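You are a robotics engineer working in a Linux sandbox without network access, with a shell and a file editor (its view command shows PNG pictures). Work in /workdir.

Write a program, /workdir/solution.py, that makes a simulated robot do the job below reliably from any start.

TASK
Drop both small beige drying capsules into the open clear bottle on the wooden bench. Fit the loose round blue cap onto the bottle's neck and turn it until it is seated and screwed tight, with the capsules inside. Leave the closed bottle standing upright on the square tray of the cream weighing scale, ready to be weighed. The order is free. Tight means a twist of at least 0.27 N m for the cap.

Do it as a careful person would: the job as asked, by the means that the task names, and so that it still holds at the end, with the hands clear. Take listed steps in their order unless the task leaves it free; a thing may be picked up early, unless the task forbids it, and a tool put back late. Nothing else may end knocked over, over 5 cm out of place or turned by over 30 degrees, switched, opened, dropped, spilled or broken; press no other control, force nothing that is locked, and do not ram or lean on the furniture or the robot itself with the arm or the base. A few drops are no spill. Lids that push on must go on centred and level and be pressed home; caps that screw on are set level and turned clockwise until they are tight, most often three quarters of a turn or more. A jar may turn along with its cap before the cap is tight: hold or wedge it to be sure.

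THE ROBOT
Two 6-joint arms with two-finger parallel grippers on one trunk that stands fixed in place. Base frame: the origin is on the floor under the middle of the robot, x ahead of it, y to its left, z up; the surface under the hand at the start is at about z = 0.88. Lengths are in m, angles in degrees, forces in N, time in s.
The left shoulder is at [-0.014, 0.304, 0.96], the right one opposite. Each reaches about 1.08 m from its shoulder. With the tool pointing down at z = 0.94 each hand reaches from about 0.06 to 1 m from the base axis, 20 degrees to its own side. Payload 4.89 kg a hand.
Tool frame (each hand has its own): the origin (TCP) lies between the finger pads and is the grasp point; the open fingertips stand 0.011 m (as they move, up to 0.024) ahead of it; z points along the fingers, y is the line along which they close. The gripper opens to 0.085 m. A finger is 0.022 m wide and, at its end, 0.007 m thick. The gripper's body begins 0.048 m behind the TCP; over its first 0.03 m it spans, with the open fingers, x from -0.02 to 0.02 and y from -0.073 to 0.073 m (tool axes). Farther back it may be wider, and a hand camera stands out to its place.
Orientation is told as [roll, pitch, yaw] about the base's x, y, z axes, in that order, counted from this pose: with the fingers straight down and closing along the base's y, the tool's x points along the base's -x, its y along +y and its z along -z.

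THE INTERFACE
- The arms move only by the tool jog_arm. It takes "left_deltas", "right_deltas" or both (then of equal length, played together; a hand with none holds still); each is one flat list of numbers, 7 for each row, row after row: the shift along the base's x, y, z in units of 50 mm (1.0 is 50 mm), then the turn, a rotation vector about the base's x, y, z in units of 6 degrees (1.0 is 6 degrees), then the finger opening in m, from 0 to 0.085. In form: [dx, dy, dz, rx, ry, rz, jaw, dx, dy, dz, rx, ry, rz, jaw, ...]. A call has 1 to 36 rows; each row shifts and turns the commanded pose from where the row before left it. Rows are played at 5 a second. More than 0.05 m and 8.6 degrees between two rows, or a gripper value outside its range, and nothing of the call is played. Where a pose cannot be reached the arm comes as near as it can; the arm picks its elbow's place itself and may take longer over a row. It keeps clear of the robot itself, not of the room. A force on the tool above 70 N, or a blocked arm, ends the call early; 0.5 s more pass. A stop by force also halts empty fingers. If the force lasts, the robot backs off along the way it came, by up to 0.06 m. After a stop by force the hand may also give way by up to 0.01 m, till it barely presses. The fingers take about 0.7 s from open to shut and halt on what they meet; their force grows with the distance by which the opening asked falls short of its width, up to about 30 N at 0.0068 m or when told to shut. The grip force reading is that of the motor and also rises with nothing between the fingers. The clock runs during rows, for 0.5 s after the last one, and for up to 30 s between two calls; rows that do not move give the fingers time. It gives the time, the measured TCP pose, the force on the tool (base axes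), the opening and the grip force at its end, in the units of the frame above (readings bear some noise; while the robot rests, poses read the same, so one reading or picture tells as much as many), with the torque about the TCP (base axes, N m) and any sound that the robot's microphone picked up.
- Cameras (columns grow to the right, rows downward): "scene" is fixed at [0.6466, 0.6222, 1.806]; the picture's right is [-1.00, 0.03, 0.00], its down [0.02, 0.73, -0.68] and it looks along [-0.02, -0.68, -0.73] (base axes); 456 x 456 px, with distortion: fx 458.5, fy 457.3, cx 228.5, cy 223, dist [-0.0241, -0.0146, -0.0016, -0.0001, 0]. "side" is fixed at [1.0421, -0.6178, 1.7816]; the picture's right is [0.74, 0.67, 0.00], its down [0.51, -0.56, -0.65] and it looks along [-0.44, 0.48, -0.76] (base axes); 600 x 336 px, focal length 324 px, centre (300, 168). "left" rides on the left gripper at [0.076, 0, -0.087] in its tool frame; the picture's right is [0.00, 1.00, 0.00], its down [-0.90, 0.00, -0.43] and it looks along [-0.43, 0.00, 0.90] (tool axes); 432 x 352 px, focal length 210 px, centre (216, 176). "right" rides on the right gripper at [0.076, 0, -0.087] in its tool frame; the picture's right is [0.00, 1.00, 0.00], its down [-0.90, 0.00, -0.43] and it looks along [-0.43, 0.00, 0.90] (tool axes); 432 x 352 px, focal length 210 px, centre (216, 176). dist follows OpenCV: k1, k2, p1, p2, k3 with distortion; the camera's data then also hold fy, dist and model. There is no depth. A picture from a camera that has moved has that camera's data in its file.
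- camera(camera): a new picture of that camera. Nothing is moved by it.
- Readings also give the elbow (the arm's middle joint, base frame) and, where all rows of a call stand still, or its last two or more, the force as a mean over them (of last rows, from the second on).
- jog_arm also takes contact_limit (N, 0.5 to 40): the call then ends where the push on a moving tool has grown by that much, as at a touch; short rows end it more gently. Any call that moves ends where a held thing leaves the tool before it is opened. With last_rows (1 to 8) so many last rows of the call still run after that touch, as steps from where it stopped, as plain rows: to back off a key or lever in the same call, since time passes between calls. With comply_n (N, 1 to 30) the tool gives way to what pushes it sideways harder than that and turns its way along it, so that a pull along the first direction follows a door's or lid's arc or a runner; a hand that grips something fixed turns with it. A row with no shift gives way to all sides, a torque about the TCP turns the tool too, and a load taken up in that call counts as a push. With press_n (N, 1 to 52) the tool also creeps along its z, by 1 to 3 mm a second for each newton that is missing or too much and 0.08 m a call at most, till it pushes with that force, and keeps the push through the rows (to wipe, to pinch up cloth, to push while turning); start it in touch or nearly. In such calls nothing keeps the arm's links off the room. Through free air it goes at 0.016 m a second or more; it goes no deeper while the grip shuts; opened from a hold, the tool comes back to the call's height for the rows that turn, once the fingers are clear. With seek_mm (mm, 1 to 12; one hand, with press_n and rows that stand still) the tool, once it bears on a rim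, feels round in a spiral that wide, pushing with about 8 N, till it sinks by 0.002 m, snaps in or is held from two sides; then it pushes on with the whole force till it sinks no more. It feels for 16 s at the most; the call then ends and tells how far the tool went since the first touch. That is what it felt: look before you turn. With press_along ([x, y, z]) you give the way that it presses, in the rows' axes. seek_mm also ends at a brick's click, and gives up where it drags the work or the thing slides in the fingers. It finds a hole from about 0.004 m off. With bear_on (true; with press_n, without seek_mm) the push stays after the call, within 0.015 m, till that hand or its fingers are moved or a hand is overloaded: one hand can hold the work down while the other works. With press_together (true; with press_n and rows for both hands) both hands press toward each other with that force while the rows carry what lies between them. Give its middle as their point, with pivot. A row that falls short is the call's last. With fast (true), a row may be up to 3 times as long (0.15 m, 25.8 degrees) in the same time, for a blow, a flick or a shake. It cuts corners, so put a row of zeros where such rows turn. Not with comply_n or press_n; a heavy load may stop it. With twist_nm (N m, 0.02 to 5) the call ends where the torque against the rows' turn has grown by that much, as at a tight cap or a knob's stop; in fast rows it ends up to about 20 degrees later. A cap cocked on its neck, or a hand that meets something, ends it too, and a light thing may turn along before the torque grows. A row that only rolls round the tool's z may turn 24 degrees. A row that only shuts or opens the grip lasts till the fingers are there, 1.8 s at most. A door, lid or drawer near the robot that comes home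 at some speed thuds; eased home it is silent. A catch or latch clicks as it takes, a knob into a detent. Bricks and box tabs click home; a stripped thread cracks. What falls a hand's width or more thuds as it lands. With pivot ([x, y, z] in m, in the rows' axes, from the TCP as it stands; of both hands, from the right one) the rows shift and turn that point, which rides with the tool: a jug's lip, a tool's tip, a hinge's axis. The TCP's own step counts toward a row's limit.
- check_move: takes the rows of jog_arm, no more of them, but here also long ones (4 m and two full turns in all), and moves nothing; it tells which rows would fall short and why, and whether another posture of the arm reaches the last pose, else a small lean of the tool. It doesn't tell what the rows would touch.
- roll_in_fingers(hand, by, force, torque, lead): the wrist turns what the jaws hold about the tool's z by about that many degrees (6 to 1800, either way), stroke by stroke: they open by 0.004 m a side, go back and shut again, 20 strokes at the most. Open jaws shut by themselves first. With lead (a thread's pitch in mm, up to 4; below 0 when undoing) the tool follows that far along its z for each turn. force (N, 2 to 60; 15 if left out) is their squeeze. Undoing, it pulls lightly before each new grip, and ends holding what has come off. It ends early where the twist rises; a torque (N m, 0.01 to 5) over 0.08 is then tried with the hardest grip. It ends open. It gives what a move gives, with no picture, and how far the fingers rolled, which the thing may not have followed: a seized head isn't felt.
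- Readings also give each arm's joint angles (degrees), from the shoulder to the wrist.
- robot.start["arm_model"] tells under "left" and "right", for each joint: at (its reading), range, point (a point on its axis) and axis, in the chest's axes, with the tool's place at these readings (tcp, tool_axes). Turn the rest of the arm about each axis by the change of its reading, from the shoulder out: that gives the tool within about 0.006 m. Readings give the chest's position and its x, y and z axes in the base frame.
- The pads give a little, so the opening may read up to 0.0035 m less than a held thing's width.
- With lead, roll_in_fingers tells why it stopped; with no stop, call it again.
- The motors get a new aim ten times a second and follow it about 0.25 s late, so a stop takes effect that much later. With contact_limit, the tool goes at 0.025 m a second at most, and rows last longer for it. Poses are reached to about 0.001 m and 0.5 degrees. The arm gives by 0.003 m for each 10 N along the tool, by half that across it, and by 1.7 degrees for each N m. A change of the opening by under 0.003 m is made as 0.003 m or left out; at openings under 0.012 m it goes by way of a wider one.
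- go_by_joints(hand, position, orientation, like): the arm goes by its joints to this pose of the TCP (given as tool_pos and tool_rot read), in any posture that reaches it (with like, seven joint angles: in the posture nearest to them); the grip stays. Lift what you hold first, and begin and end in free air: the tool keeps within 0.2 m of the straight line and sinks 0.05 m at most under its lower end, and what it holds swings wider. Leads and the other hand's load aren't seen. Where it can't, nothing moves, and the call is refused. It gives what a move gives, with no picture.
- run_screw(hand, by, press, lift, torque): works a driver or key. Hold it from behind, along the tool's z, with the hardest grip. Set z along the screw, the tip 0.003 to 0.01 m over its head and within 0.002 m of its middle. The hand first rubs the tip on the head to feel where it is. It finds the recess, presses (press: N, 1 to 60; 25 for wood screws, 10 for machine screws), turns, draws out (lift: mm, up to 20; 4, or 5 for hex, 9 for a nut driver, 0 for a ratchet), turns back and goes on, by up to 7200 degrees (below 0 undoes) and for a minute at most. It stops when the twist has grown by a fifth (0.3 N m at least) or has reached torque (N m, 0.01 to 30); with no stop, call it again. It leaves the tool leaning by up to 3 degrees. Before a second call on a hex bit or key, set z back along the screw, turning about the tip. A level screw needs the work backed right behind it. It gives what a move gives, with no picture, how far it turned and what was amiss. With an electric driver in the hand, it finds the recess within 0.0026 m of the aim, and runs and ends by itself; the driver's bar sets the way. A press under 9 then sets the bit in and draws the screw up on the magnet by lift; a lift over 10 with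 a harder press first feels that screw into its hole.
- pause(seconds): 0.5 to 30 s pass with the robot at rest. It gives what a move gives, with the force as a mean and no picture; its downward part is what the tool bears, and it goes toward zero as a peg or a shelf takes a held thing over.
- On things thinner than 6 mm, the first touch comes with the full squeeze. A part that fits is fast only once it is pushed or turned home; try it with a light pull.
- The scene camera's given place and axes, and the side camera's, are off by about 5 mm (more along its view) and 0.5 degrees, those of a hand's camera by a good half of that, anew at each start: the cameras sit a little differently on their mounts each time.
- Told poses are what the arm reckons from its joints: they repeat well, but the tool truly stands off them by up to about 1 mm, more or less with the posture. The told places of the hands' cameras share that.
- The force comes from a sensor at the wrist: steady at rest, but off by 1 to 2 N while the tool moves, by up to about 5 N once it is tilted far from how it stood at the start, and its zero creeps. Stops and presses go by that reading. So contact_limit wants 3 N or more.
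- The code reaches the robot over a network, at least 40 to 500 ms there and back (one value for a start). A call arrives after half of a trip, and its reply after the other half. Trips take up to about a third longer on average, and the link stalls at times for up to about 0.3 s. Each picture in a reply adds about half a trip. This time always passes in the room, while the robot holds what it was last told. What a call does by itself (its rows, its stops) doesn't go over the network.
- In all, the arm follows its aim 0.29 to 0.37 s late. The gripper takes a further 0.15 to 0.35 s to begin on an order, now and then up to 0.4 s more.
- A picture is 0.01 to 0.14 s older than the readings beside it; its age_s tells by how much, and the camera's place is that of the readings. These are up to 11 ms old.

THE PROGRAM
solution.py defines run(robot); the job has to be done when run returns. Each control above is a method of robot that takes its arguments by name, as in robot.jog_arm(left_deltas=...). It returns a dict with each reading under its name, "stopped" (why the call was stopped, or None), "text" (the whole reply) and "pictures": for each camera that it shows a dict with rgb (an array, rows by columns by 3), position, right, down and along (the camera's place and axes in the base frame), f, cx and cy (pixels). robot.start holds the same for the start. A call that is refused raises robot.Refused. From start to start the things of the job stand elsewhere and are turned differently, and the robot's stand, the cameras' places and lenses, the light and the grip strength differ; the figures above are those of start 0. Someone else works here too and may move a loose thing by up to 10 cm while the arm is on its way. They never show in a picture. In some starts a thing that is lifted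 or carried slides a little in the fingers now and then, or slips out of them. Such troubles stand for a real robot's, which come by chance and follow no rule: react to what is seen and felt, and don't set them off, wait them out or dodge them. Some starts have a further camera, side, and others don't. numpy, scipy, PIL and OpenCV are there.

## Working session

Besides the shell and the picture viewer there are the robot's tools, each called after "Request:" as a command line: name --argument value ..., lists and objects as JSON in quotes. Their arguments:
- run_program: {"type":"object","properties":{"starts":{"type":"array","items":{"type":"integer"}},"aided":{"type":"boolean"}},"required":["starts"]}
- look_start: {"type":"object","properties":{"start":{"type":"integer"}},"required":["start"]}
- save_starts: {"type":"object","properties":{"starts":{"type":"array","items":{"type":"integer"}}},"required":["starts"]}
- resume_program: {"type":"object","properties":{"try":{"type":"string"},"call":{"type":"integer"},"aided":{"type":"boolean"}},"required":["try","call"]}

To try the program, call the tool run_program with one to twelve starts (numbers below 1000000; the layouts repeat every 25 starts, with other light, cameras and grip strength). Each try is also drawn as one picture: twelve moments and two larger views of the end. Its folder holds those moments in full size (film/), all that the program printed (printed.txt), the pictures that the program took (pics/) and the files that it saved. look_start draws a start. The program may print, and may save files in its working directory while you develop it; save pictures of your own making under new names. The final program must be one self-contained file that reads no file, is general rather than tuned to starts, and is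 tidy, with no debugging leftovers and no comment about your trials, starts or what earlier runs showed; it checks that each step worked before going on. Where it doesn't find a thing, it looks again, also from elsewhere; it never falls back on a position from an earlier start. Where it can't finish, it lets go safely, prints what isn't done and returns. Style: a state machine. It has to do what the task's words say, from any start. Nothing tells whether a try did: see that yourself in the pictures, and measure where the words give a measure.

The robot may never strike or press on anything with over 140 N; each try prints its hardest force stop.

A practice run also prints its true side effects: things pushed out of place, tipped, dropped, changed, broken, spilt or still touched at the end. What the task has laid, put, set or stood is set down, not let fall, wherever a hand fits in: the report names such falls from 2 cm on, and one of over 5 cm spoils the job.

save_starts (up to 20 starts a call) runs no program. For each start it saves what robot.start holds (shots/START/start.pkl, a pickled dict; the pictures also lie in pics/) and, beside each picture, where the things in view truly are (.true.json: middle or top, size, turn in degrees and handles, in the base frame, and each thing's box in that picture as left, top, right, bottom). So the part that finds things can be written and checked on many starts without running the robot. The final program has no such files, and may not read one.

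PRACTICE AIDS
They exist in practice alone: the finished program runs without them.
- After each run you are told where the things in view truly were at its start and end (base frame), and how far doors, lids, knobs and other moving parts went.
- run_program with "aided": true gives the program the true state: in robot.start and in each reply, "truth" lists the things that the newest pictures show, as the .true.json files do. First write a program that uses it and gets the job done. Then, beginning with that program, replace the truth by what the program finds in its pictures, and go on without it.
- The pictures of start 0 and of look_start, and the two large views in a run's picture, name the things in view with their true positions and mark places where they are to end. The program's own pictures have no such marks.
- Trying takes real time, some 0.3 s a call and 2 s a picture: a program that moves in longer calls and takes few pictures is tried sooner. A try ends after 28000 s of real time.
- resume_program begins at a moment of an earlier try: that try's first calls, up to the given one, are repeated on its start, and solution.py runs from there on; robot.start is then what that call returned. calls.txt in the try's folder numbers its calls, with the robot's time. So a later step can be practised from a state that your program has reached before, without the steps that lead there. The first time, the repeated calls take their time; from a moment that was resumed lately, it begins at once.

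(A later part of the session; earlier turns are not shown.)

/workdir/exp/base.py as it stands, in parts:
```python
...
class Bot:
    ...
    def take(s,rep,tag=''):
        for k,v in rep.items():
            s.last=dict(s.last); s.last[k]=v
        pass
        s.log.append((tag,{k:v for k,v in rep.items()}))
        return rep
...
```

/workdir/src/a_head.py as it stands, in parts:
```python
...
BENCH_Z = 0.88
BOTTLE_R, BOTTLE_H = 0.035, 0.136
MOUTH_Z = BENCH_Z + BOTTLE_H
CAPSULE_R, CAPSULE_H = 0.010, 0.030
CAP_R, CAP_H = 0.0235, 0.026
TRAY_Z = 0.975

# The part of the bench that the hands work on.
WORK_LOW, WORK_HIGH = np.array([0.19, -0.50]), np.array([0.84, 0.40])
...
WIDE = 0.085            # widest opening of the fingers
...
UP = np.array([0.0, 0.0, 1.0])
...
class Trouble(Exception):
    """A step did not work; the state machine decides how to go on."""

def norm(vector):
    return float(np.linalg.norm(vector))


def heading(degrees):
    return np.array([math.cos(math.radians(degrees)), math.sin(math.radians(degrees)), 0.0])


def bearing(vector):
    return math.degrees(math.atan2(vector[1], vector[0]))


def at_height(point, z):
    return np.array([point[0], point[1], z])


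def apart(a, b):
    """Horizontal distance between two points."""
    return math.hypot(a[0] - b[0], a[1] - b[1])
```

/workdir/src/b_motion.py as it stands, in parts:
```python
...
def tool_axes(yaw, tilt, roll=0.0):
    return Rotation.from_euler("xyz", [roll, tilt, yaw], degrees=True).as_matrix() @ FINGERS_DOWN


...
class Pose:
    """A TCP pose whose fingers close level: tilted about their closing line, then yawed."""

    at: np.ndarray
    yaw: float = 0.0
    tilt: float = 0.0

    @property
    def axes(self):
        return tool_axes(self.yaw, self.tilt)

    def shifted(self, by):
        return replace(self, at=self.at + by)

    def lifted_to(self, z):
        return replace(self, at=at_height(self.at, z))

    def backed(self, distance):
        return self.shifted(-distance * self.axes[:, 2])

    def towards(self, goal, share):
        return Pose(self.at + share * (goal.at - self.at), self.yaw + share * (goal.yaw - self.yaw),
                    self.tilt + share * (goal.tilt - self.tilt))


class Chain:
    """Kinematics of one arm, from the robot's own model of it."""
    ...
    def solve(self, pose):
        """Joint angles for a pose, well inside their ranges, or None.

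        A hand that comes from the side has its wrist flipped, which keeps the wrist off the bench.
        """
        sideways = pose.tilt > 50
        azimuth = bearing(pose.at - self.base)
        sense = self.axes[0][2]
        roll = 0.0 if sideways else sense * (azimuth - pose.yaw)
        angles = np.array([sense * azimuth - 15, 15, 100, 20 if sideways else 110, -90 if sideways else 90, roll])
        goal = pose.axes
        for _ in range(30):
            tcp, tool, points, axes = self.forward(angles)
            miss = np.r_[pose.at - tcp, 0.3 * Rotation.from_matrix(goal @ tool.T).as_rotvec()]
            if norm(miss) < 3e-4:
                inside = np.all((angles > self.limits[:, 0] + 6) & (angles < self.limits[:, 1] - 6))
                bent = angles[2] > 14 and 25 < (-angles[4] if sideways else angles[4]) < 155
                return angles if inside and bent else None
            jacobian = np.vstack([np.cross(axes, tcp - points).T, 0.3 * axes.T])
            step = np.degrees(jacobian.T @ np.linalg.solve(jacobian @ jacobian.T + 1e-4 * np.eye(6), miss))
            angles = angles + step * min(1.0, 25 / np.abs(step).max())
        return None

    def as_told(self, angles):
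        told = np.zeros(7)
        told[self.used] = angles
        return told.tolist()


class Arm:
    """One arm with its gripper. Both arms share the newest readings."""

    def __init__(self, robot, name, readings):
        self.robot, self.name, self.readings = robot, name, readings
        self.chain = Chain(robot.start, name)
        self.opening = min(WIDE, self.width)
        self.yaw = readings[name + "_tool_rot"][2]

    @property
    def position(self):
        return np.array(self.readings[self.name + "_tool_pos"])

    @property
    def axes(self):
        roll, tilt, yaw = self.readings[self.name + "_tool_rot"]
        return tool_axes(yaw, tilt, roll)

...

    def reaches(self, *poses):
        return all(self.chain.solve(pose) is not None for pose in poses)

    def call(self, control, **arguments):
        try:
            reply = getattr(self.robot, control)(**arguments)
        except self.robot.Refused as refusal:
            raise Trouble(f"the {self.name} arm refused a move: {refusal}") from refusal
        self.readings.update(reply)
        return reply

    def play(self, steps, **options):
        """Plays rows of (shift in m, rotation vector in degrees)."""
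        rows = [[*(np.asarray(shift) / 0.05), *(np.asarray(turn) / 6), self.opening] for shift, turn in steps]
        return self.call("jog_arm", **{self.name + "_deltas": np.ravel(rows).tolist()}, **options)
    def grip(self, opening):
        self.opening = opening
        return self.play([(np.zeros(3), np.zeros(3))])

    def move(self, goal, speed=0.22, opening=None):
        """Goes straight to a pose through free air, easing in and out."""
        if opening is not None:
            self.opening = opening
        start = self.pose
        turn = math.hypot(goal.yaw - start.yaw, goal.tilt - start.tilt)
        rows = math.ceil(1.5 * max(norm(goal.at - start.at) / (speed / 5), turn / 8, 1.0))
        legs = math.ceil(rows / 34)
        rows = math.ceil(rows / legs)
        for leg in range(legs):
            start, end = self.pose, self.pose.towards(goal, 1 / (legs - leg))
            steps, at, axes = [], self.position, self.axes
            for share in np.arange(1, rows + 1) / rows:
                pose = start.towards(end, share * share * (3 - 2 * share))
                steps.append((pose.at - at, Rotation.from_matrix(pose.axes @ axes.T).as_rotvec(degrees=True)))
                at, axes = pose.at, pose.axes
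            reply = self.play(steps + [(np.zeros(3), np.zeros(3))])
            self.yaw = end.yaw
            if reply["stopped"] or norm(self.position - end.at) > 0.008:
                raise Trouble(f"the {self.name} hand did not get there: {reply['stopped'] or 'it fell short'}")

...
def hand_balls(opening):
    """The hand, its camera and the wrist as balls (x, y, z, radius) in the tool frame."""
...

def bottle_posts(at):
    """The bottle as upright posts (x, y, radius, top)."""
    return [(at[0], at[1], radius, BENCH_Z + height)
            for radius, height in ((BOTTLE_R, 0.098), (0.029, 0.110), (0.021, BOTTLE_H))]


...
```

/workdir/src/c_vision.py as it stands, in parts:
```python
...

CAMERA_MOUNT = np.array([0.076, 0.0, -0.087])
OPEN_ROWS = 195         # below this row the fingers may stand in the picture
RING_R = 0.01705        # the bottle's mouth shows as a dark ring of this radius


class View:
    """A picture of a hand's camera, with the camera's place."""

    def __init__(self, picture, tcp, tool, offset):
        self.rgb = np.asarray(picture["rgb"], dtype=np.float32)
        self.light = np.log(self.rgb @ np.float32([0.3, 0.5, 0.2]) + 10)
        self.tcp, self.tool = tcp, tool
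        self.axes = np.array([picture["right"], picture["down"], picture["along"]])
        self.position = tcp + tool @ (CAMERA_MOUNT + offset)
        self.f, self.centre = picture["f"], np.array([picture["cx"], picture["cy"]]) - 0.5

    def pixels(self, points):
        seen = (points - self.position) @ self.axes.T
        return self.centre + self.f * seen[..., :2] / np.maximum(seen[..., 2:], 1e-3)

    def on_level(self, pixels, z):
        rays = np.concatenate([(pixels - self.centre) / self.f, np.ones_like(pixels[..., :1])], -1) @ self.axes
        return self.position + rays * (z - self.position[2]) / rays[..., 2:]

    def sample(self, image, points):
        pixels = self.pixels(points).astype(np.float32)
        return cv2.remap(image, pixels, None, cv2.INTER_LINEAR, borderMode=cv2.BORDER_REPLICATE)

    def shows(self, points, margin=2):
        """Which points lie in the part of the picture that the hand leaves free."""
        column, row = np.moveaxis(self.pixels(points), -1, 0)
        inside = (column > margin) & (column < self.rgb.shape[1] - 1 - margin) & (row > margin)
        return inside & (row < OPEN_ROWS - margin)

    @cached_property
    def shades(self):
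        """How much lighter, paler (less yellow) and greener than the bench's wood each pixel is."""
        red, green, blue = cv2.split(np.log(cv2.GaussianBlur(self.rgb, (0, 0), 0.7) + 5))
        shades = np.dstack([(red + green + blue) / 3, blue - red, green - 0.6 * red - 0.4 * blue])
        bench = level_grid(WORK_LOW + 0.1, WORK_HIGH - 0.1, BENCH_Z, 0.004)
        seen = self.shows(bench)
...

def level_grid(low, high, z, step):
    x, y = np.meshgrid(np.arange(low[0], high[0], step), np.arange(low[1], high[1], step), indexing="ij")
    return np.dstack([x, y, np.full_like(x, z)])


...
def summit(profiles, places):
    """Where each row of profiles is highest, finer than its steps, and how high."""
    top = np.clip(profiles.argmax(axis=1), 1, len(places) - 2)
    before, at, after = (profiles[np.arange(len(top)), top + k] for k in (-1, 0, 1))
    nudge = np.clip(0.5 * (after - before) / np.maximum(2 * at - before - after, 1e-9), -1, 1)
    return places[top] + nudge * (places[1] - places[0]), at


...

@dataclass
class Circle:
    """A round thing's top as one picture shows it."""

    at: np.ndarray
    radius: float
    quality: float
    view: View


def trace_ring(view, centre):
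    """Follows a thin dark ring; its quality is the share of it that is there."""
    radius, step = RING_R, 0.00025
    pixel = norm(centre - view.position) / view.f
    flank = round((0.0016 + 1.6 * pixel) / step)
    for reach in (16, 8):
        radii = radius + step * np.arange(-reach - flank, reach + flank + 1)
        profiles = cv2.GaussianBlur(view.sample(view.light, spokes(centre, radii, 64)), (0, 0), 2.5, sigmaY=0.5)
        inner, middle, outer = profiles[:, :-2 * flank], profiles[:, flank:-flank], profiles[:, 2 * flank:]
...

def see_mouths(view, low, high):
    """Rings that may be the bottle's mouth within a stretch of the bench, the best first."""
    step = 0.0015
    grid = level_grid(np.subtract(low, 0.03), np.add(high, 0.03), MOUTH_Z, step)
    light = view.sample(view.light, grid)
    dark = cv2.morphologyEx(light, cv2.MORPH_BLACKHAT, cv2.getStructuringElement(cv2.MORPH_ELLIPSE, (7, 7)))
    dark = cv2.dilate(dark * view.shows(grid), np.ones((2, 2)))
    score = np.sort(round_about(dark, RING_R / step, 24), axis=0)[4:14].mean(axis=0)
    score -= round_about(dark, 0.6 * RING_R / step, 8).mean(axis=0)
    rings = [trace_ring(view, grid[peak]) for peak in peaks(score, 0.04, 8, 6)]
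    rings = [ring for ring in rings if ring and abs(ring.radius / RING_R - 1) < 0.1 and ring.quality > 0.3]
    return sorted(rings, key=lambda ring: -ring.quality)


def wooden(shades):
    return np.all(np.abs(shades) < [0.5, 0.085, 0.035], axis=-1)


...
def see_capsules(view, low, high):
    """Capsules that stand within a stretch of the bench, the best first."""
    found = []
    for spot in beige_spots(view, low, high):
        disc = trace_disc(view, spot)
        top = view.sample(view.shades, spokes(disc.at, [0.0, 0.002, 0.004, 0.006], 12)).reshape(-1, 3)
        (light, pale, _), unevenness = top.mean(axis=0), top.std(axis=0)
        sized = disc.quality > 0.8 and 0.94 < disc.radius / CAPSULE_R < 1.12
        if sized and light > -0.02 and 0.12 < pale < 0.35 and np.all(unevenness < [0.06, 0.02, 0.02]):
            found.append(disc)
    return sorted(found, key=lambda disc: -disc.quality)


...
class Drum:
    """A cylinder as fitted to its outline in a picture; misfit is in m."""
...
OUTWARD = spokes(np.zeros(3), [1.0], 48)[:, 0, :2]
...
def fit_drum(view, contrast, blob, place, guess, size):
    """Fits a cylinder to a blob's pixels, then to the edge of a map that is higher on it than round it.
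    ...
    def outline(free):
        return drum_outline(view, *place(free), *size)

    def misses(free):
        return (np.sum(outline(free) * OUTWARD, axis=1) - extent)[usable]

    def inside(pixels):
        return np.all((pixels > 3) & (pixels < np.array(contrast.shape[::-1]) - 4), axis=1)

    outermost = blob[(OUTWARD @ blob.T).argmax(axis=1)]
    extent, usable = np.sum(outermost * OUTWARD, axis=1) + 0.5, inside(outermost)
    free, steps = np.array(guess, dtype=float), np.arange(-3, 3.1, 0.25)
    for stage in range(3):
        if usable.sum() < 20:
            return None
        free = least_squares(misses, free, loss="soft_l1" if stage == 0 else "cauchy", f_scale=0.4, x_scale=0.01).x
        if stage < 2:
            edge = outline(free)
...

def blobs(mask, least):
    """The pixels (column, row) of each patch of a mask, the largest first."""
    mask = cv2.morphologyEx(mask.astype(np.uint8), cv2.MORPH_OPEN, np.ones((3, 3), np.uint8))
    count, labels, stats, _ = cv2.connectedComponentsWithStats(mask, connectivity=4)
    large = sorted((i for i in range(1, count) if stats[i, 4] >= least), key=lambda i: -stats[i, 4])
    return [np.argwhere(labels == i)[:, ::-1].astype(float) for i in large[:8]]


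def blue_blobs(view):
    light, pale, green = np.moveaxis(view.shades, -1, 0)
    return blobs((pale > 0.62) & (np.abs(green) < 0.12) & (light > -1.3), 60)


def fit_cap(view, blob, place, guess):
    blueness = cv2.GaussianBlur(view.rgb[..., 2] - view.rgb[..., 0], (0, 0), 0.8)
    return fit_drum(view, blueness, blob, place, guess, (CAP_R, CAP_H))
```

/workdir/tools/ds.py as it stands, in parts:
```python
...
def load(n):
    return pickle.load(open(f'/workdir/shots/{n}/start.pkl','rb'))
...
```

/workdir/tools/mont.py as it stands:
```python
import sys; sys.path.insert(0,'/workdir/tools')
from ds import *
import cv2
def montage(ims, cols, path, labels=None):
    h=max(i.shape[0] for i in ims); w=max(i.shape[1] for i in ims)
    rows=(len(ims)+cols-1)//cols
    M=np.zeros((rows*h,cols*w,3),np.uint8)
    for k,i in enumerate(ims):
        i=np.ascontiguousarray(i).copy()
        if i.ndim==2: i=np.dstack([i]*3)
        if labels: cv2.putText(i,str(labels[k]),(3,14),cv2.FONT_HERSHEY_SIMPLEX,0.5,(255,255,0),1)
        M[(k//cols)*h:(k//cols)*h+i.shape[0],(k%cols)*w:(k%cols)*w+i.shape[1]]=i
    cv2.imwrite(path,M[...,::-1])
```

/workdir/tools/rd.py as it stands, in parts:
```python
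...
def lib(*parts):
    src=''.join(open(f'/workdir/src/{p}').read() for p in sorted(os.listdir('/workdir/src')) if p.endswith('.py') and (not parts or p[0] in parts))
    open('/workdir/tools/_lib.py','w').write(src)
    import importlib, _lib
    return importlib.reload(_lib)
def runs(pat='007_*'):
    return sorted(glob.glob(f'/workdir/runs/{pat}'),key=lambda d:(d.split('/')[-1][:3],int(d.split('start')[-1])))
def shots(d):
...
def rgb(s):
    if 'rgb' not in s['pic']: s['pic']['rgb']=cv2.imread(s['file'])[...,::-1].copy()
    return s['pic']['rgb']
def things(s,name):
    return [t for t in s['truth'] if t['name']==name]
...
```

View /workdir/view/a.png

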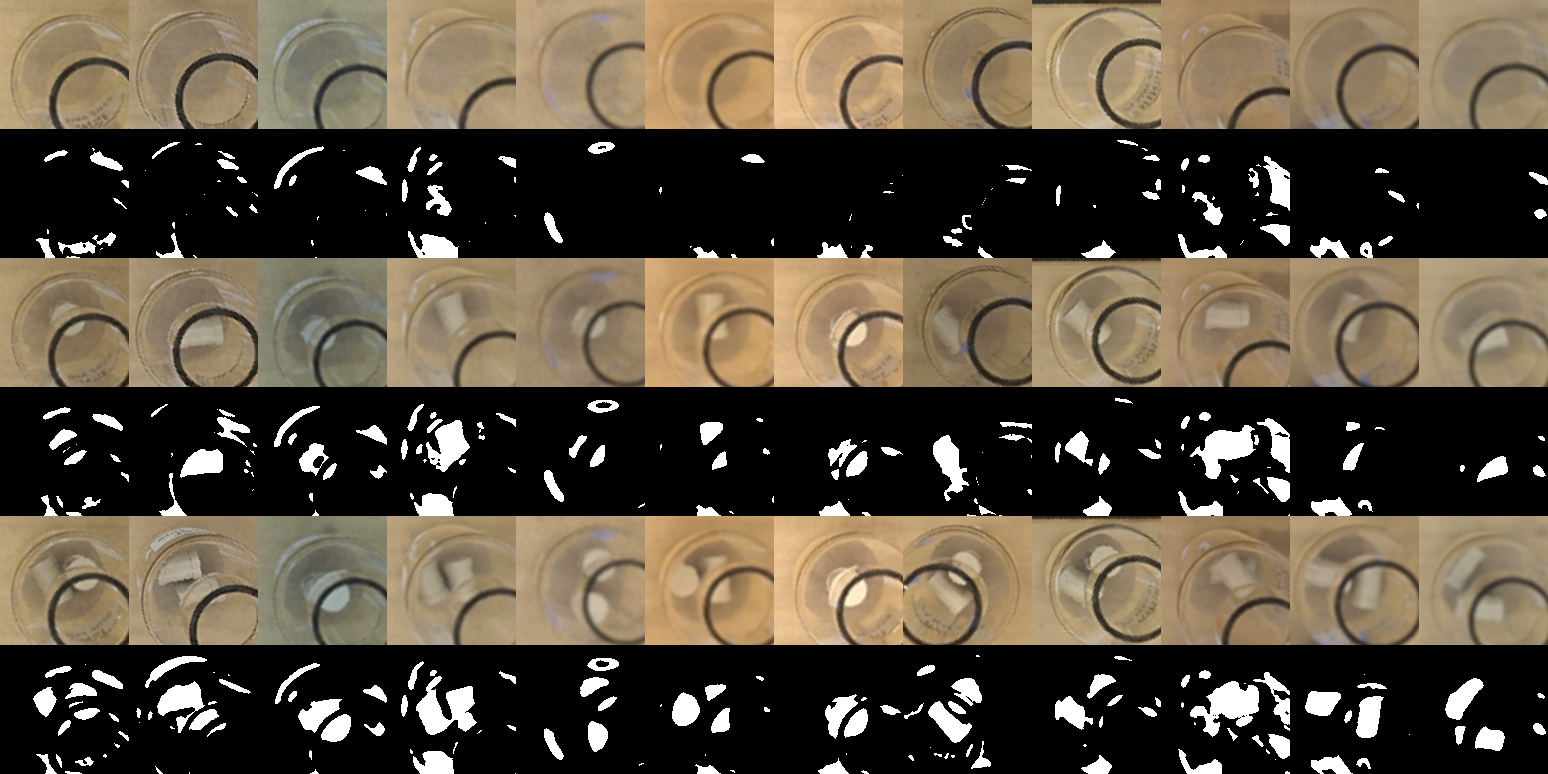

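```bash
cd /workdir && python3 - <<'E'
p='src/c_vision.py'; s=open(p).read()
a=s.index('CAMERA_MOUNT ='); b=s.index('def level_grid')
s=s[:a]+'''CAMERA_MOUNT = np.array([0.076, 0.0, -0.087])
OPEN_ROWS = 195         # below this row the fingers may stand in the picture
RING_R = 0.01705        # the bottle's mouth shows as a dark ring of this radius


class Eye:
    """A hand's camera, with the bench's colour in it and how far it sits off its nominal mount."""

    def __init__(self, arm):
        self.arm, self.offset, self.calibrated, self.wood = arm, np.zeros(3), False, None

    def look(self):
        arm = self.arm
        picture = arm.call("camera", camera=arm.name)["pictures"][arm.name]
        view = View(picture, arm.position, arm.axes, self.offset, 0.0 if arm.load else arm.width)
        if self.wood is None:
            bench = level_grid(WORK_LOW + 0.1, WORK_HIGH - 0.1, BENCH_Z, 0.004)
            self.wood = np.median(view.sample(view.colours, bench)[view.shows(bench)], axis=0)
        view.wood = self.wood
        return view

    def calibrate(self, rings):
        """Finds the offset at which several views of the mouth agree; returns the mouth's place, or None."""
        def corrected(ring, offset):
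            camera, shift = ring.view.position, ring.view.tool @ offset
            scale = 1 + shift[2] / (camera[2] - MOUTH_Z)
            return np.r_[(camera + shift + scale * (ring.at - camera))[:2], scale * ring.radius]

        def misses(free):
            circles = np.array([corrected(ring, free[:3]) for ring in rings]) - [*free[3:], RING_R]
            return np.r_[(circles / [0.0003, 0.0003, 0.0001]).ravel(), free[:3] / 0.005]

        fit = least_squares(misses, [0, 0, 0, *rings[0].at[:2]], x_scale=0.001)
        if np.abs(fit.fun).max() > 4:
            return None
        self.offset, self.calibrated = self.offset + fit.x[:3], True
        return at_height(fit.x[3:], MOUTH_Z)


class View:
    """A picture of a hand's camera, with the camera's place."""

    def __init__(self, picture, tcp, tool, offset, gap):
        self.rgb = np.asarray(picture["rgb"], dtype=np.float32)
        self.light = np.log(self.rgb @ np.float32([0.3, 0.5, 0.2]) + 10)
        self.tcp, self.tool, self.gap, self.wood = tcp, tool, gap, None
        self.axes = np.array([picture["right"], picture["down"], picture["along"]])
        self.position = tcp + tool @ (CAMERA_MOUNT + offset)
        self.f, self.centre = picture["f"], np.array([picture["cx"], picture["cy"]]) - 0.5

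    def pixels(self, points):
        seen = (points - self.position) @ self.axes.T
        return self.centre + self.f * seen[..., :2] / np.maximum(seen[..., 2:], 1e-3)

    def on_level(self, pixels, z):
        rays = np.concatenate([(pixels - self.centre) / self.f, np.ones_like(pixels[..., :1])], -1) @ self.axes
        return self.position + rays * (z - self.position[2]) / rays[..., 2:]

    def sample(self, image, points):
        pixels = self.pixels(points).astype(np.float32)
        return cv2.remap(image, pixels, None, cv2.INTER_LINEAR, borderMode=cv2.BORDER_REPLICATE)

    def shows(self, points, margin=2):
        """Which points lie in the part of the picture that the hand leaves free."""
        column, row = np.moveaxis(self.pixels(points), -1, 0)
        inside = (column > margin) & (column < self.rgb.shape[1] - 1 - margin) & (row > margin)
        between_fingers = np.abs(column - self.centre[0]) < self.f * self.gap / 0.28 - 4 - margin
        return inside & (row < OPEN_ROWS + 60 * between_fingers - margin)

    @cached_property
    def colours(self):
        """How light, how pale (the opposite of yellow) and how green each pixel is, as logarithms."""
        red, green, blue = cv2.split(np.log(cv2.GaussianBlur(self.rgb, (0, 0), 0.7) + 5))
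        return np.dstack([(red + green + blue) / 3, blue - red, green - 0.6 * red - 0.4 * blue])

    @cached_property
    def shades(self):
        """The colours counted from that of the wood round about."""
        shades = self.colours - self.wood
        roughly = np.all(np.abs(shades) < [0.6, 0.15, 0.04], axis=2)
        if roughly.sum() > 3000:
            shades -= np.median(shades[roughly], axis=0)
        wood = wooden(shades).astype(np.float32)[..., None]
        weight = cv2.GaussianBlur(wood, (0, 0), 18)[..., None]
        return shades - cv2.GaussianBlur(shades * wood, (0, 0), 18) / (weight + 0.02)

    @cached_property
    def blueness(self):
        """Zero on grey, below zero on wood and above zero on the cap."""
        balance = math.exp(-self.wood[1] - 0.39)
        return cv2.GaussianBlur(balance * self.rgb[..., 2] - self.rgb[..., 0], (0, 0), 0.8) / math.exp(self.wood[0])


'''+s[b:]
s=s[:s.index('def blue_blobs')]+'''def blue_blobs(view):
    return blobs((view.blueness > 0.1) & (np.abs(view.colours[..., 2] - view.wood[2]) < 0.12), 60)


def fit_cap(view, blob, place, guess):
    return fit_drum(view, view.blueness, blob, place, guess, (CAP_R, CAP_H))


def see_caps(view, low, high):
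    """Caps that lie within a stretch of the bench, the best first."""
    found, z = [], BENCH_Z + CAP_H / 2
    for blob in blue_blobs(view):
        spot = view.on_level(blob.mean(axis=0), z)
        if np.all(spot[:2] > low) and np.all(spot[:2] < high) and view.shows(spot, 6):
            cap = fit_cap(view, blob, lambda free: (at_height(free, z), UP), spot[:2])
            if cap and cap.misfit < 0.003:
                found.append(cap)
    return sorted(found, key=lambda cap: cap.misfit)


def see_cap_near(view, expected):
    """The level cap close to the camera, held or on the bottle, or None."""
    middle = view.pixels(expected)
    size = view.f * CAP_R / norm(expected - view.position)
    for blob in blue_blobs(view):
        blob = blob[np.linalg.norm(blob - middle, axis=1) < 2.2 * size]
        if len(blob) > 1.2 * size ** 2:
            cap = fit_cap(view, blob, lambda free: (free, UP), expected)
            if cap and cap.misfit < 0.002:
                return cap
    return None


def see_tray(view):
    """The middle of the tray, whose metal floor shows as an even, light square, or None."""
    step = 0.003
    grid = level_grid((0.55, -0.6), (1.25, 0.5), TRAY_Z, step)
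    light, pale, _ = np.moveaxis(view.sample(view.colours, grid) - view.wood, -1, 0)
    free = view.shows(grid) & (pale > 0.15)
    for level in np.arange(light[free].max(initial=0) - 0.04, -0.1, -0.03):
        for blob in blobs(free & (light > level), (0.14 / step) ** 2):
            (column, row), sides, _ = cv2.minAreaRect(blob.astype(np.float32))
            square = 0.145 < min(sides) * step and max(sides) * step < 0.2 and len(blob) > 0.9 * np.prod(sides)
            if square and np.std(light[tuple(blob.astype(int).T[::-1])]) < 0.08:
                middle = grid[round(row), round(column)]
                hidden_by_rim = (max(sides) - min(sides)) * step
                return middle - heading(bearing(middle - view.position)) * hidden_by_rim / 2
    return None


def change_inside(before, after, mouth):
    """The area (m2) of the bottle's floor that differs between two views from one pose."""
    step = 0.001
    grid = level_grid(mouth[:2] - BOTTLE_R, mouth[:2] + BOTTLE_R, BENCH_Z + 0.02, step)
    floor = np.linalg.norm(grid[..., :2] - mouth[:2], axis=2) < BOTTLE_R - 0.003
    change = (after.sample(after.shades, grid) - before.sample(before.shades, grid)) @ np.float32([1.0, 1.2, 0.0])
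    change = cv2.GaussianBlur(change, (0, 0), 2)
    return np.sum(floor & (np.abs(change) > 0.12)) * step ** 2


class Clutter:
    """A map of what else lies on the bench; each cell is taken from the steepest view of it."""

    STEP = 0.006

    def __init__(self):
        self.grid = level_grid(WORK_LOW - [0, 0.15], WORK_HIGH + 0.1, BENCH_Z + 0.015, self.STEP)
        self.taken = np.zeros(self.grid.shape[:2], dtype=bool)
        self.slant = np.full(self.grid.shape[:2], 1.3)

    def note(self, view):
        rays = self.grid - view.position
        slant = np.linalg.norm(rays[..., :2], axis=2) / -rays[..., 2]
        steeper = view.shows(self.grid) & (slant < self.slant)
        self.taken[steeper] = ~wooden(view.sample(view.shades, self.grid))[steeper]
        self.slant[steeper] = slant[steeper]

    def clear(self, at, radius):
        self.taken &= np.linalg.norm(self.grid[..., :2] - at[:2], axis=2) > radius

    def posts(self, at, reach):
        """What lies near a place, as posts. Wide things count as tall; beyond the bench's edge is free."""
        wide = cv2.morphologyEx(self.taken.astype(np.uint8), cv2.MORPH_OPEN, np.ones((8, 8), np.uint8))
        _, labels = cv2.connectedComponents(wide)
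        off_bench = cv2.dilate(np.isin(labels, labels[0][labels[0] > 0]).astype(np.uint8), np.ones((5, 5))) > 0
        off_bench[:np.argmax(off_bench.mean(axis=1) < 0.25)] = True
        near = self.taken & ~off_bench & (np.linalg.norm(self.grid[..., :2] - at[:2], axis=2) < reach)
        tops = BENCH_Z + np.where(wide[near], 0.065, 0.02)
        return np.c_[self.grid[near][:, :2], np.full(len(tops), self.STEP / 2), tops]
'''
s=s.replace('''            found.append(disc)
    return sorted(found, key=lambda disc: -disc.quality)
''','''            found.append(Drum(disc.at - UP * CAPSULE_H / 2, UP, 0.002 * (1 - disc.quality), view))
    return sorted(found, key=lambda capsule: capsule.misfit)
''')
s=s.replace("ring.quality > 0.3]","ring.quality > least]").replace("def see_mouths(view, low, high):","def see_mouths(view, low, high, least=0.55):")
open(p,'w').write(s)

p='src/b_motion.py'; s=open(p).read()
s=s.replace('''                bent = angles[2] > 14 and 25 < (-angles[4] if sideways else angles[4]) < 155
                return angles if inside and bent else None
''','''                bent = 14 < angles[2] < (147 if sideways else 156) and 25 < angles[4] * wrist < 155
                elbow = points[2]
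                off_trunk = (elbow[0] > 0.0 or abs(elbow[1]) > 0.25) and not (sideways and angles[0] > 65)
                return angles if inside and bent and off_trunk else None
''')
s=s.replace('''        angles = np.array([sense * azimuth - 15, 15, 100, 20 if sideways else 110, -90 if sideways else 90, roll])
''','''        wrist = -1 if sideways else 1
        angles = np.array([sense * azimuth - 15, 15, 100, 20 if sideways else 110, 90 * wrist, roll])
''')
s=s.replace('''class Arm:
    """One arm with its gripper. Both arms share the newest readings."""

    def __init__(self, robot, name, readings):
        self.robot, self.name, self.readings = robot, name, readings
        self.chain = Chain(robot.start, name)
        self.opening = min(WIDE, self.width)
''','''@dataclass
class Load:
    """What a hand holds."""

    name: str
    width: float            # the fingers' opening on it
    place: np.ndarray       # its middle, in the tool frame
    tilt: float             # the hand's tilt at which it is upright


class Arm:
    """One arm with its gripper and camera. Both arms share the newest readings."""

    def __init__(self, robot, name, readings, rest):
        self.robot, self.name, self.readings, self.rest = robot, name, readings, rest
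        self.chain, self.eye, self.load = Chain(robot.start, name), Eye(self), None
        self.opening = min(WIDE, self.width)
''')
s=s.replace('''    def reaches(self, *poses):''','''    @property
    def sideways(self):
        return self.chain.flipped(self.readings[self.name + "_joint angles"])

    def reaches(self, *poses):''')
s=s.replace('''    def as_told(self, angles):''','''    def flipped(self, told):
        return told[self.used[4]] < 0

    def as_told(self, angles):''')
s=s.replace('''        self.readings.update(reply)
        return reply
''','''        self.readings.update(reply)
        if self.load and ("left the tool" in (reply["stopped"] or "") or self.width < self.load.width - 0.005):
            name, self.load = self.load.name, None
            raise Slipped(name, self.position)
        return reply
''')
s=s.replace('''    def move(self, goal, speed=0.22, opening=None):''','''    def take(self, name, width, centre, tilt):
        """Closes the fingers on a thing of this width, firmly unless it is small."""
        self.grip(width - 0.008 if width < 0.03 else 0.0)
        if not width - 0.004 < self.width < width + 0.003:
            found = self.width
            self.grip(min(WIDE, width + 0.025))
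            raise Trouble(f"the fingers closed to {found * 1000:.0f} mm, which is not the {name}")
        place = self.axes.T @ (centre - self.position)
        self.load = Load(name, self.width, place * [1, 0, 1], tilt)

    def release(self, opening):
        self.load = None
        self.grip(opening)

    def bearing_load(self, at, yaw):
        """The pose that has the held thing upright, with its middle at a point."""
        pose = Pose(at, yaw, self.load.tilt)
        return pose.shifted(-pose.axes @ self.load.place)

    def move(self, goal, speed=0.22, opening=None):''')
s=s.replace('''def bottle_posts(at):''','''def hand_posts(pose, opening):
    """A hand as upright posts, for the other hand to keep off."""
    balls = hand_balls(opening)
    centres = balls[:, :3] @ pose.axes.T + pose.at
    return np.c_[centres[:, :2], balls[:, 3], centres[:, 2] + balls[:, 3]].tolist()


def bottle_posts(at):''')
open(p,'w').write(s)
p='src/a_head.py'; s=open(p).read()
s=s.replace('''def norm(vector):''','''class Slipped(Trouble):
    """A held thing has left the fingers."""

    def __init__(self, name, where):
        super().__init__(f"the {name} slipped out of the fingers")
        self.name, self.where = name, where


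def norm(vector):''')
s=s.replace("BOTTLE_R, BOTTLE_H = 0.035, 0.136\n","BOTTLE_R, BOTTLE_H, NECK_R = 0.035, 0.136, 0.0187\n")
s=s.replace("TRAY_Z = 0.975\n","CAP_SET, CAP_TIGHT = 0.133, 0.129       # the cap's middle over the bottle's foot: set on, and screwed down\nTRAY_Z, TRAY_RIM_Z = 0.975, 1.013\n")
s+='''

def around(point, reach):
    """The stretch of the bench round a point."""
    return np.maximum(point[:2] - reach, WORK_LOW), np.minimum(point[:2] + reach, WORK_HIGH)
'''
open(p,'w').write(s)
E
cat > tools/vw.py <<'E'
from rd import *
S=lib()
_wood={}
def view(s,off=np.zeros(3),gap=None):
    rgb(s); h=s['cam']; r,t,y=s['rd'][h+'_tool_rot']
    if gap is None: gap=s['rd'][h+'_grip_width'] if abs(s['rd'][h+'_gripper_force'])<8 else 0
    v=S.View(s['pic'],np.array(s['rd'][h+'_tool_pos']),S.tool_axes(y,t,r),off,gap)
    key=(s['run'],h)
    if key not in _wood:
        s0=[x for x in shots(s['run']) if x['cam']==h][0]; rgb(s0); r,t,y=s0['rd'][h+'_tool_rot']
        v0=S.View(s0['pic'],np.array(s0['rd'][h+'_tool_pos']),S.tool_axes(y,t,r),off,0)
        b=S.level_grid(S.WORK_LOW+0.1,S.WORK_HIGH-0.1,S.BENCH_Z,0.004); _wood[key]=np.median(v0.sample(v0.colours,b)[v0.shows(b)],axis=0)
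    v.wood=_wood[key]
    return v
def track(ss):
    """carry the last known truth along"""
    known={}
    for s in ss:
        for n in ('sample bottle','cap','counting scale dish'):
            t=things(s,n)
            if t: known[n]=t[0]
        s['known']=dict(known)
    return ss
def everything(pat='007_*'):
    return [s for d in runs(pat) for s in track(shots(d)) if s['cam'] in('left','right')]
E
cat > /tmp/t12.py <<'E'
import sys,time; sys.path.insert(0,'/workdir/tools')
from vw import *
import collections
E=everything(); out=collections.defaultdict(list); ims=[]
for s in E:
    t=s['tag']
    if t=='tray':
        r=S.see_tray(view(s)); out[t].append(None if r is None else ((r-s['known']['counting scale dish']['top'])[:2]*1000).round().tolist())
    if t in('neck look','over neck') and s['cam']=='left' or t in('capped','carry','placed','lifted','tight','end'):
        v=view(s); c=np.array(s['known']['cap']['centre']); d=S.see_cap_near(v,c+[0.002,0.002,0.004]); out[t].append(None if d is None else round(d.misfit*1000,1))
    if t in('survey','cap look','cap near','start') and 'cap' in s['known']:
        v=view(s); c=np.array(s['known']['cap']['centre']); ds=S.see_caps(v,S.WORK_LOW,S.WORK_HIGH)
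        if v.shows(c,12): out['cap'].append(round(ds[0].misfit*1000,1) if ds and S.apart(ds[0].at,c)<0.012 else s['name'])
        out['capfp']+=[s['name'] for d in ds if S.apart(d.at,c)>0.012]
for k,v in out.items(): print(k,*v)
for d in runs()[:8]:
    C=S.Clutter()
    for s in E:
        if s['run']==d and s['tag'] in('survey','start','tray'): C.note(view(s))
    im=np.zeros((*C.taken.shape,3),np.uint8); im[C.slant<1.3]=60; im[C.taken]=(0,0,160)
    for p in C.posts(np.array([0.5,0]),2):
        i,j=np.rint((p[:2]-C.grid[0,0,:2])/C.STEP).astype(int); im[i,j]=(255,0,0) if p[3]>0.92 else (255,255,0)
    ims.append(cv2.resize(im,None,fx=2,fy=2,interpolation=cv2.INTER_NEAREST))
montage(ims,4,'/workdir/view/a.png')
E
python3 /tmp/t12.py
```

```text
cap 1.7 0.7 1.6 0.4 0.6 0.8 1.4 0.3 1.2 0.6 0.5 1.5 0.6 0.9 1.2 0.7 0.5 2.0 2.1 2.3 1.0 1.5 1.6 0.9 2.1 1.3 1.6 2.3 1.5 2.4 6:004_r 1.4 2.1 2.6 0.9 16:004_r 0.7 1.6 0.4 1.9 2.0 1.4 1.5 0.3 0.6 1.0 1.4 2.0 0.5 0.9 1.0 2.1 0.6 1.2 2.1 0.4 0.7 1.0 1.2 1.7 22:002_l 1.7 0.3 0.8 0.3 0.9 0.6
capfp
tray [-4.0, 2.0] [-11.0, -4.0] [-7.0, -2.0] [-1.0, 2.0] [-1.0, 0.0] [-3.0, -1.0] [5.0, -2.0] [-11.0, 2.0] [-10.0, 0.0] [-8.0, -2.0] [-19.0, -4.0] [-2.0, -2.0]
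neck look 0.7 0.5 0.5 0.5 0.6 0.8 0.6 0.5 0.5 0.5
over neck 0.5 0.5 0.4 0.4 0.6 0.7 0.6 0.5 0.4 0.4
tight 0.3 1.3 0.4 None None 0.6 None None 0.3 None
capped 0.3 0.2 0.4 0.6 1.9 0.4 0.6 0.8 0.3 0.2
lifted 0.3 0.3 0.2 0.4 1.7 0.4 0.5 0.5 0.2 0.3
carry 0.7 0.2 0.3 0.3 0.3 0.2 0.2 0.2 0.2 0.3 0.4 0.4 1.4 None 0.7 0.3 1.5 0.2 0.3 0.4 0.3 0.3 0.3 1.0 0.4 0.4 0.2 0.3 0.4 0.3
placed 0.3 0.3 0.4 0.2 0.3 0.4 0.3 0.3 0.4 0.4
end 0.5 0.4 0.6 0.4 0.6 0.6 0.7 0.5 0.5 0.7
```

View /workdir/view/a.png

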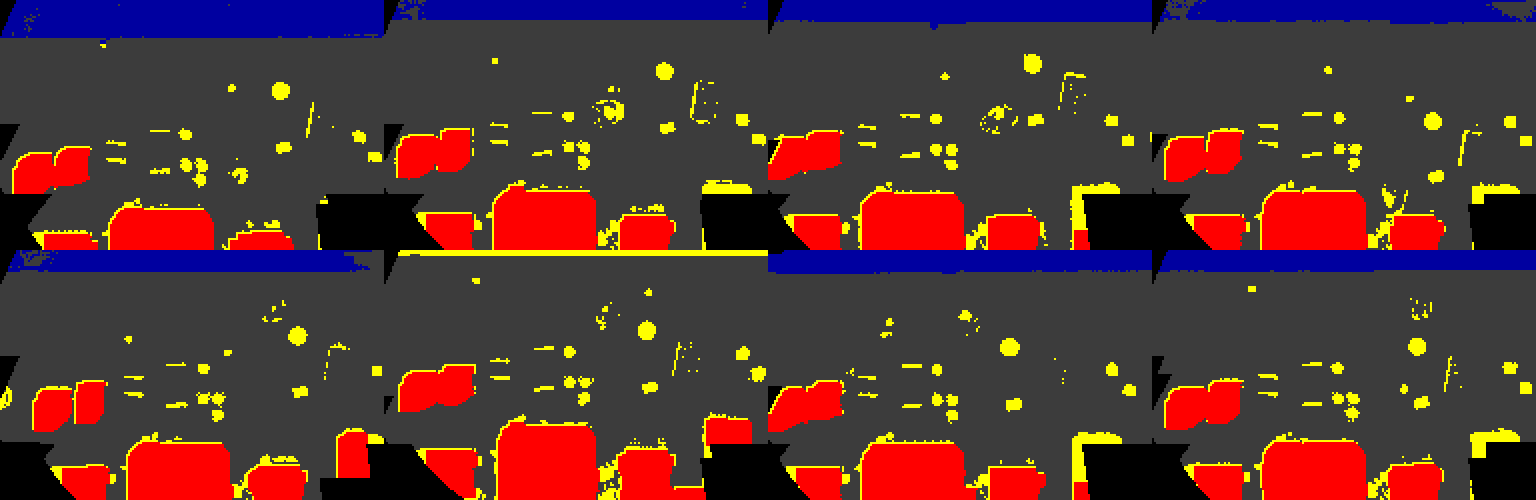

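```bash
cd /workdir && python3 - <<'E'
p='src/c_vision.py'; s=open(p).read()
a=s.index('    outermost = blob[(OUTWARD'); b=s.index('def blobs(mask')
s=s[:a]+'''    def fit(start, loss):
        return least_squares(misses, start, loss=loss, f_scale=0.5, x_scale=0.01).x

    outermost = blob[(OUTWARD @ blob.T).argmax(axis=1)]
    extent, usable = np.sum(outermost * OUTWARD, axis=1) + 0.5, inside(outermost)
    if usable.sum() < 20:
        return None
    free, steps = fit(fit(np.array(guess, dtype=float), "soft_l1"), "cauchy"), np.arange(-3, 3.1, 0.25)
    off = np.sort(np.abs(misses(free)))[:round(0.8 * usable.sum())].mean()
    for _ in range(2):
        edge = outline(free)
        across = (edge[:, None] + OUTWARD[:, None] * steps[:, None]).astype(np.float32)
        profiles = cv2.remap(contrast, across, None, cv2.INTER_LINEAR, borderMode=cv2.BORDER_REPLICATE)
        extent = np.sum(edge * OUTWARD, axis=1) + summit(-np.gradient(profiles, axis=1), steps)[0]
        free = fit(free, "cauchy")
    centre, axis = place(free)
    return Drum(centre, axis, off * norm(centre - view.position) / view.f, view)


'''+s[b:]
s=s.replace('''        self.taken[steeper] = ~wooden(view.sample(view.shades, self.grid))[steeper]
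''','''        speckle = cv2.blur(np.abs(view.shades[..., 0] - cv2.blur(view.shades[..., 0], (7, 7))), (5, 5))
        bare = wooden(view.sample(view.shades, self.grid)) & (view.sample(speckle, self.grid) < 0.028)
        self.taken[steeper] = ~bare[steeper]
''').replace("np.ones((8, 8), np.uint8)","np.ones((11, 11), np.uint8)")
open(p,'w').write(s)
E
python3 /tmp/t12.py
```

```text
cap 1.2 0.4 1.0 0.3 0.4 0.4 1.1 0.2 0.8 0.4 0.2 1.1 0.4 0.6 0.5 0.4 0.2 1.5 1.3 1.6 0.7 1.0 1.2 0.8 1.4 0.8 1.2 1.3 1.0 1.5 6:004_r 0.9 1.6 1.5 0.6 2.2 0.5 1.0 0.2 0.4 1.5 0.9 0.9 0.2 0.3 0.8 0.9 1.4 0.2 0.7 0.7 1.2 0.4 0.9 1.5 0.3 0.4 0.3 0.9 1.0 22:002_l 1.2 0.2 0.5 0.1 0.6 0.5
capfp
tray [-4.0, 2.0] [-11.0, -4.0] [-7.0, -2.0] [-1.0, 2.0] [-1.0, 0.0] [-3.0, -1.0] [5.0, -2.0] [-11.0, 2.0] [-10.0, 0.0] [-8.0, -2.0] [-19.0, -4.0] [-2.0, -2.0]
neck look 0.3 0.3 0.3 0.3 0.3 0.4 0.4 0.3 0.3 0.3
over neck 0.3 0.2 0.2 0.2 0.3 0.4 0.3 0.2 0.2 0.2
tight 0.1 0.7 0.2 None None 0.1 None None 0.2 None
capped 0.1 0.1 0.1 0.1 1.0 0.1 0.1 0.1 0.1 0.1
lifted 0.1 0.1 0.1 0.1 0.9 0.1 0.1 0.1 0.1 0.1
carry 0.3 0.1 0.1 0.1 0.1 0.1 0.1 0.1 0.1 0.1 0.1 0.1 0.2 1.9 0.1 0.1 1.2 0.1 0.1 0.1 0.1 0.1 0.1 0.1 0.1 0.1 0.1 0.1 0.1 0.1
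placed 0.1 0.1 0.2 0.2 0.2 0.1 0.1 0.2 0.2 0.1
end 0.2 0.2 0.3 0.2 0.2 0.2 0.2 0.2 0.2 0.2
```

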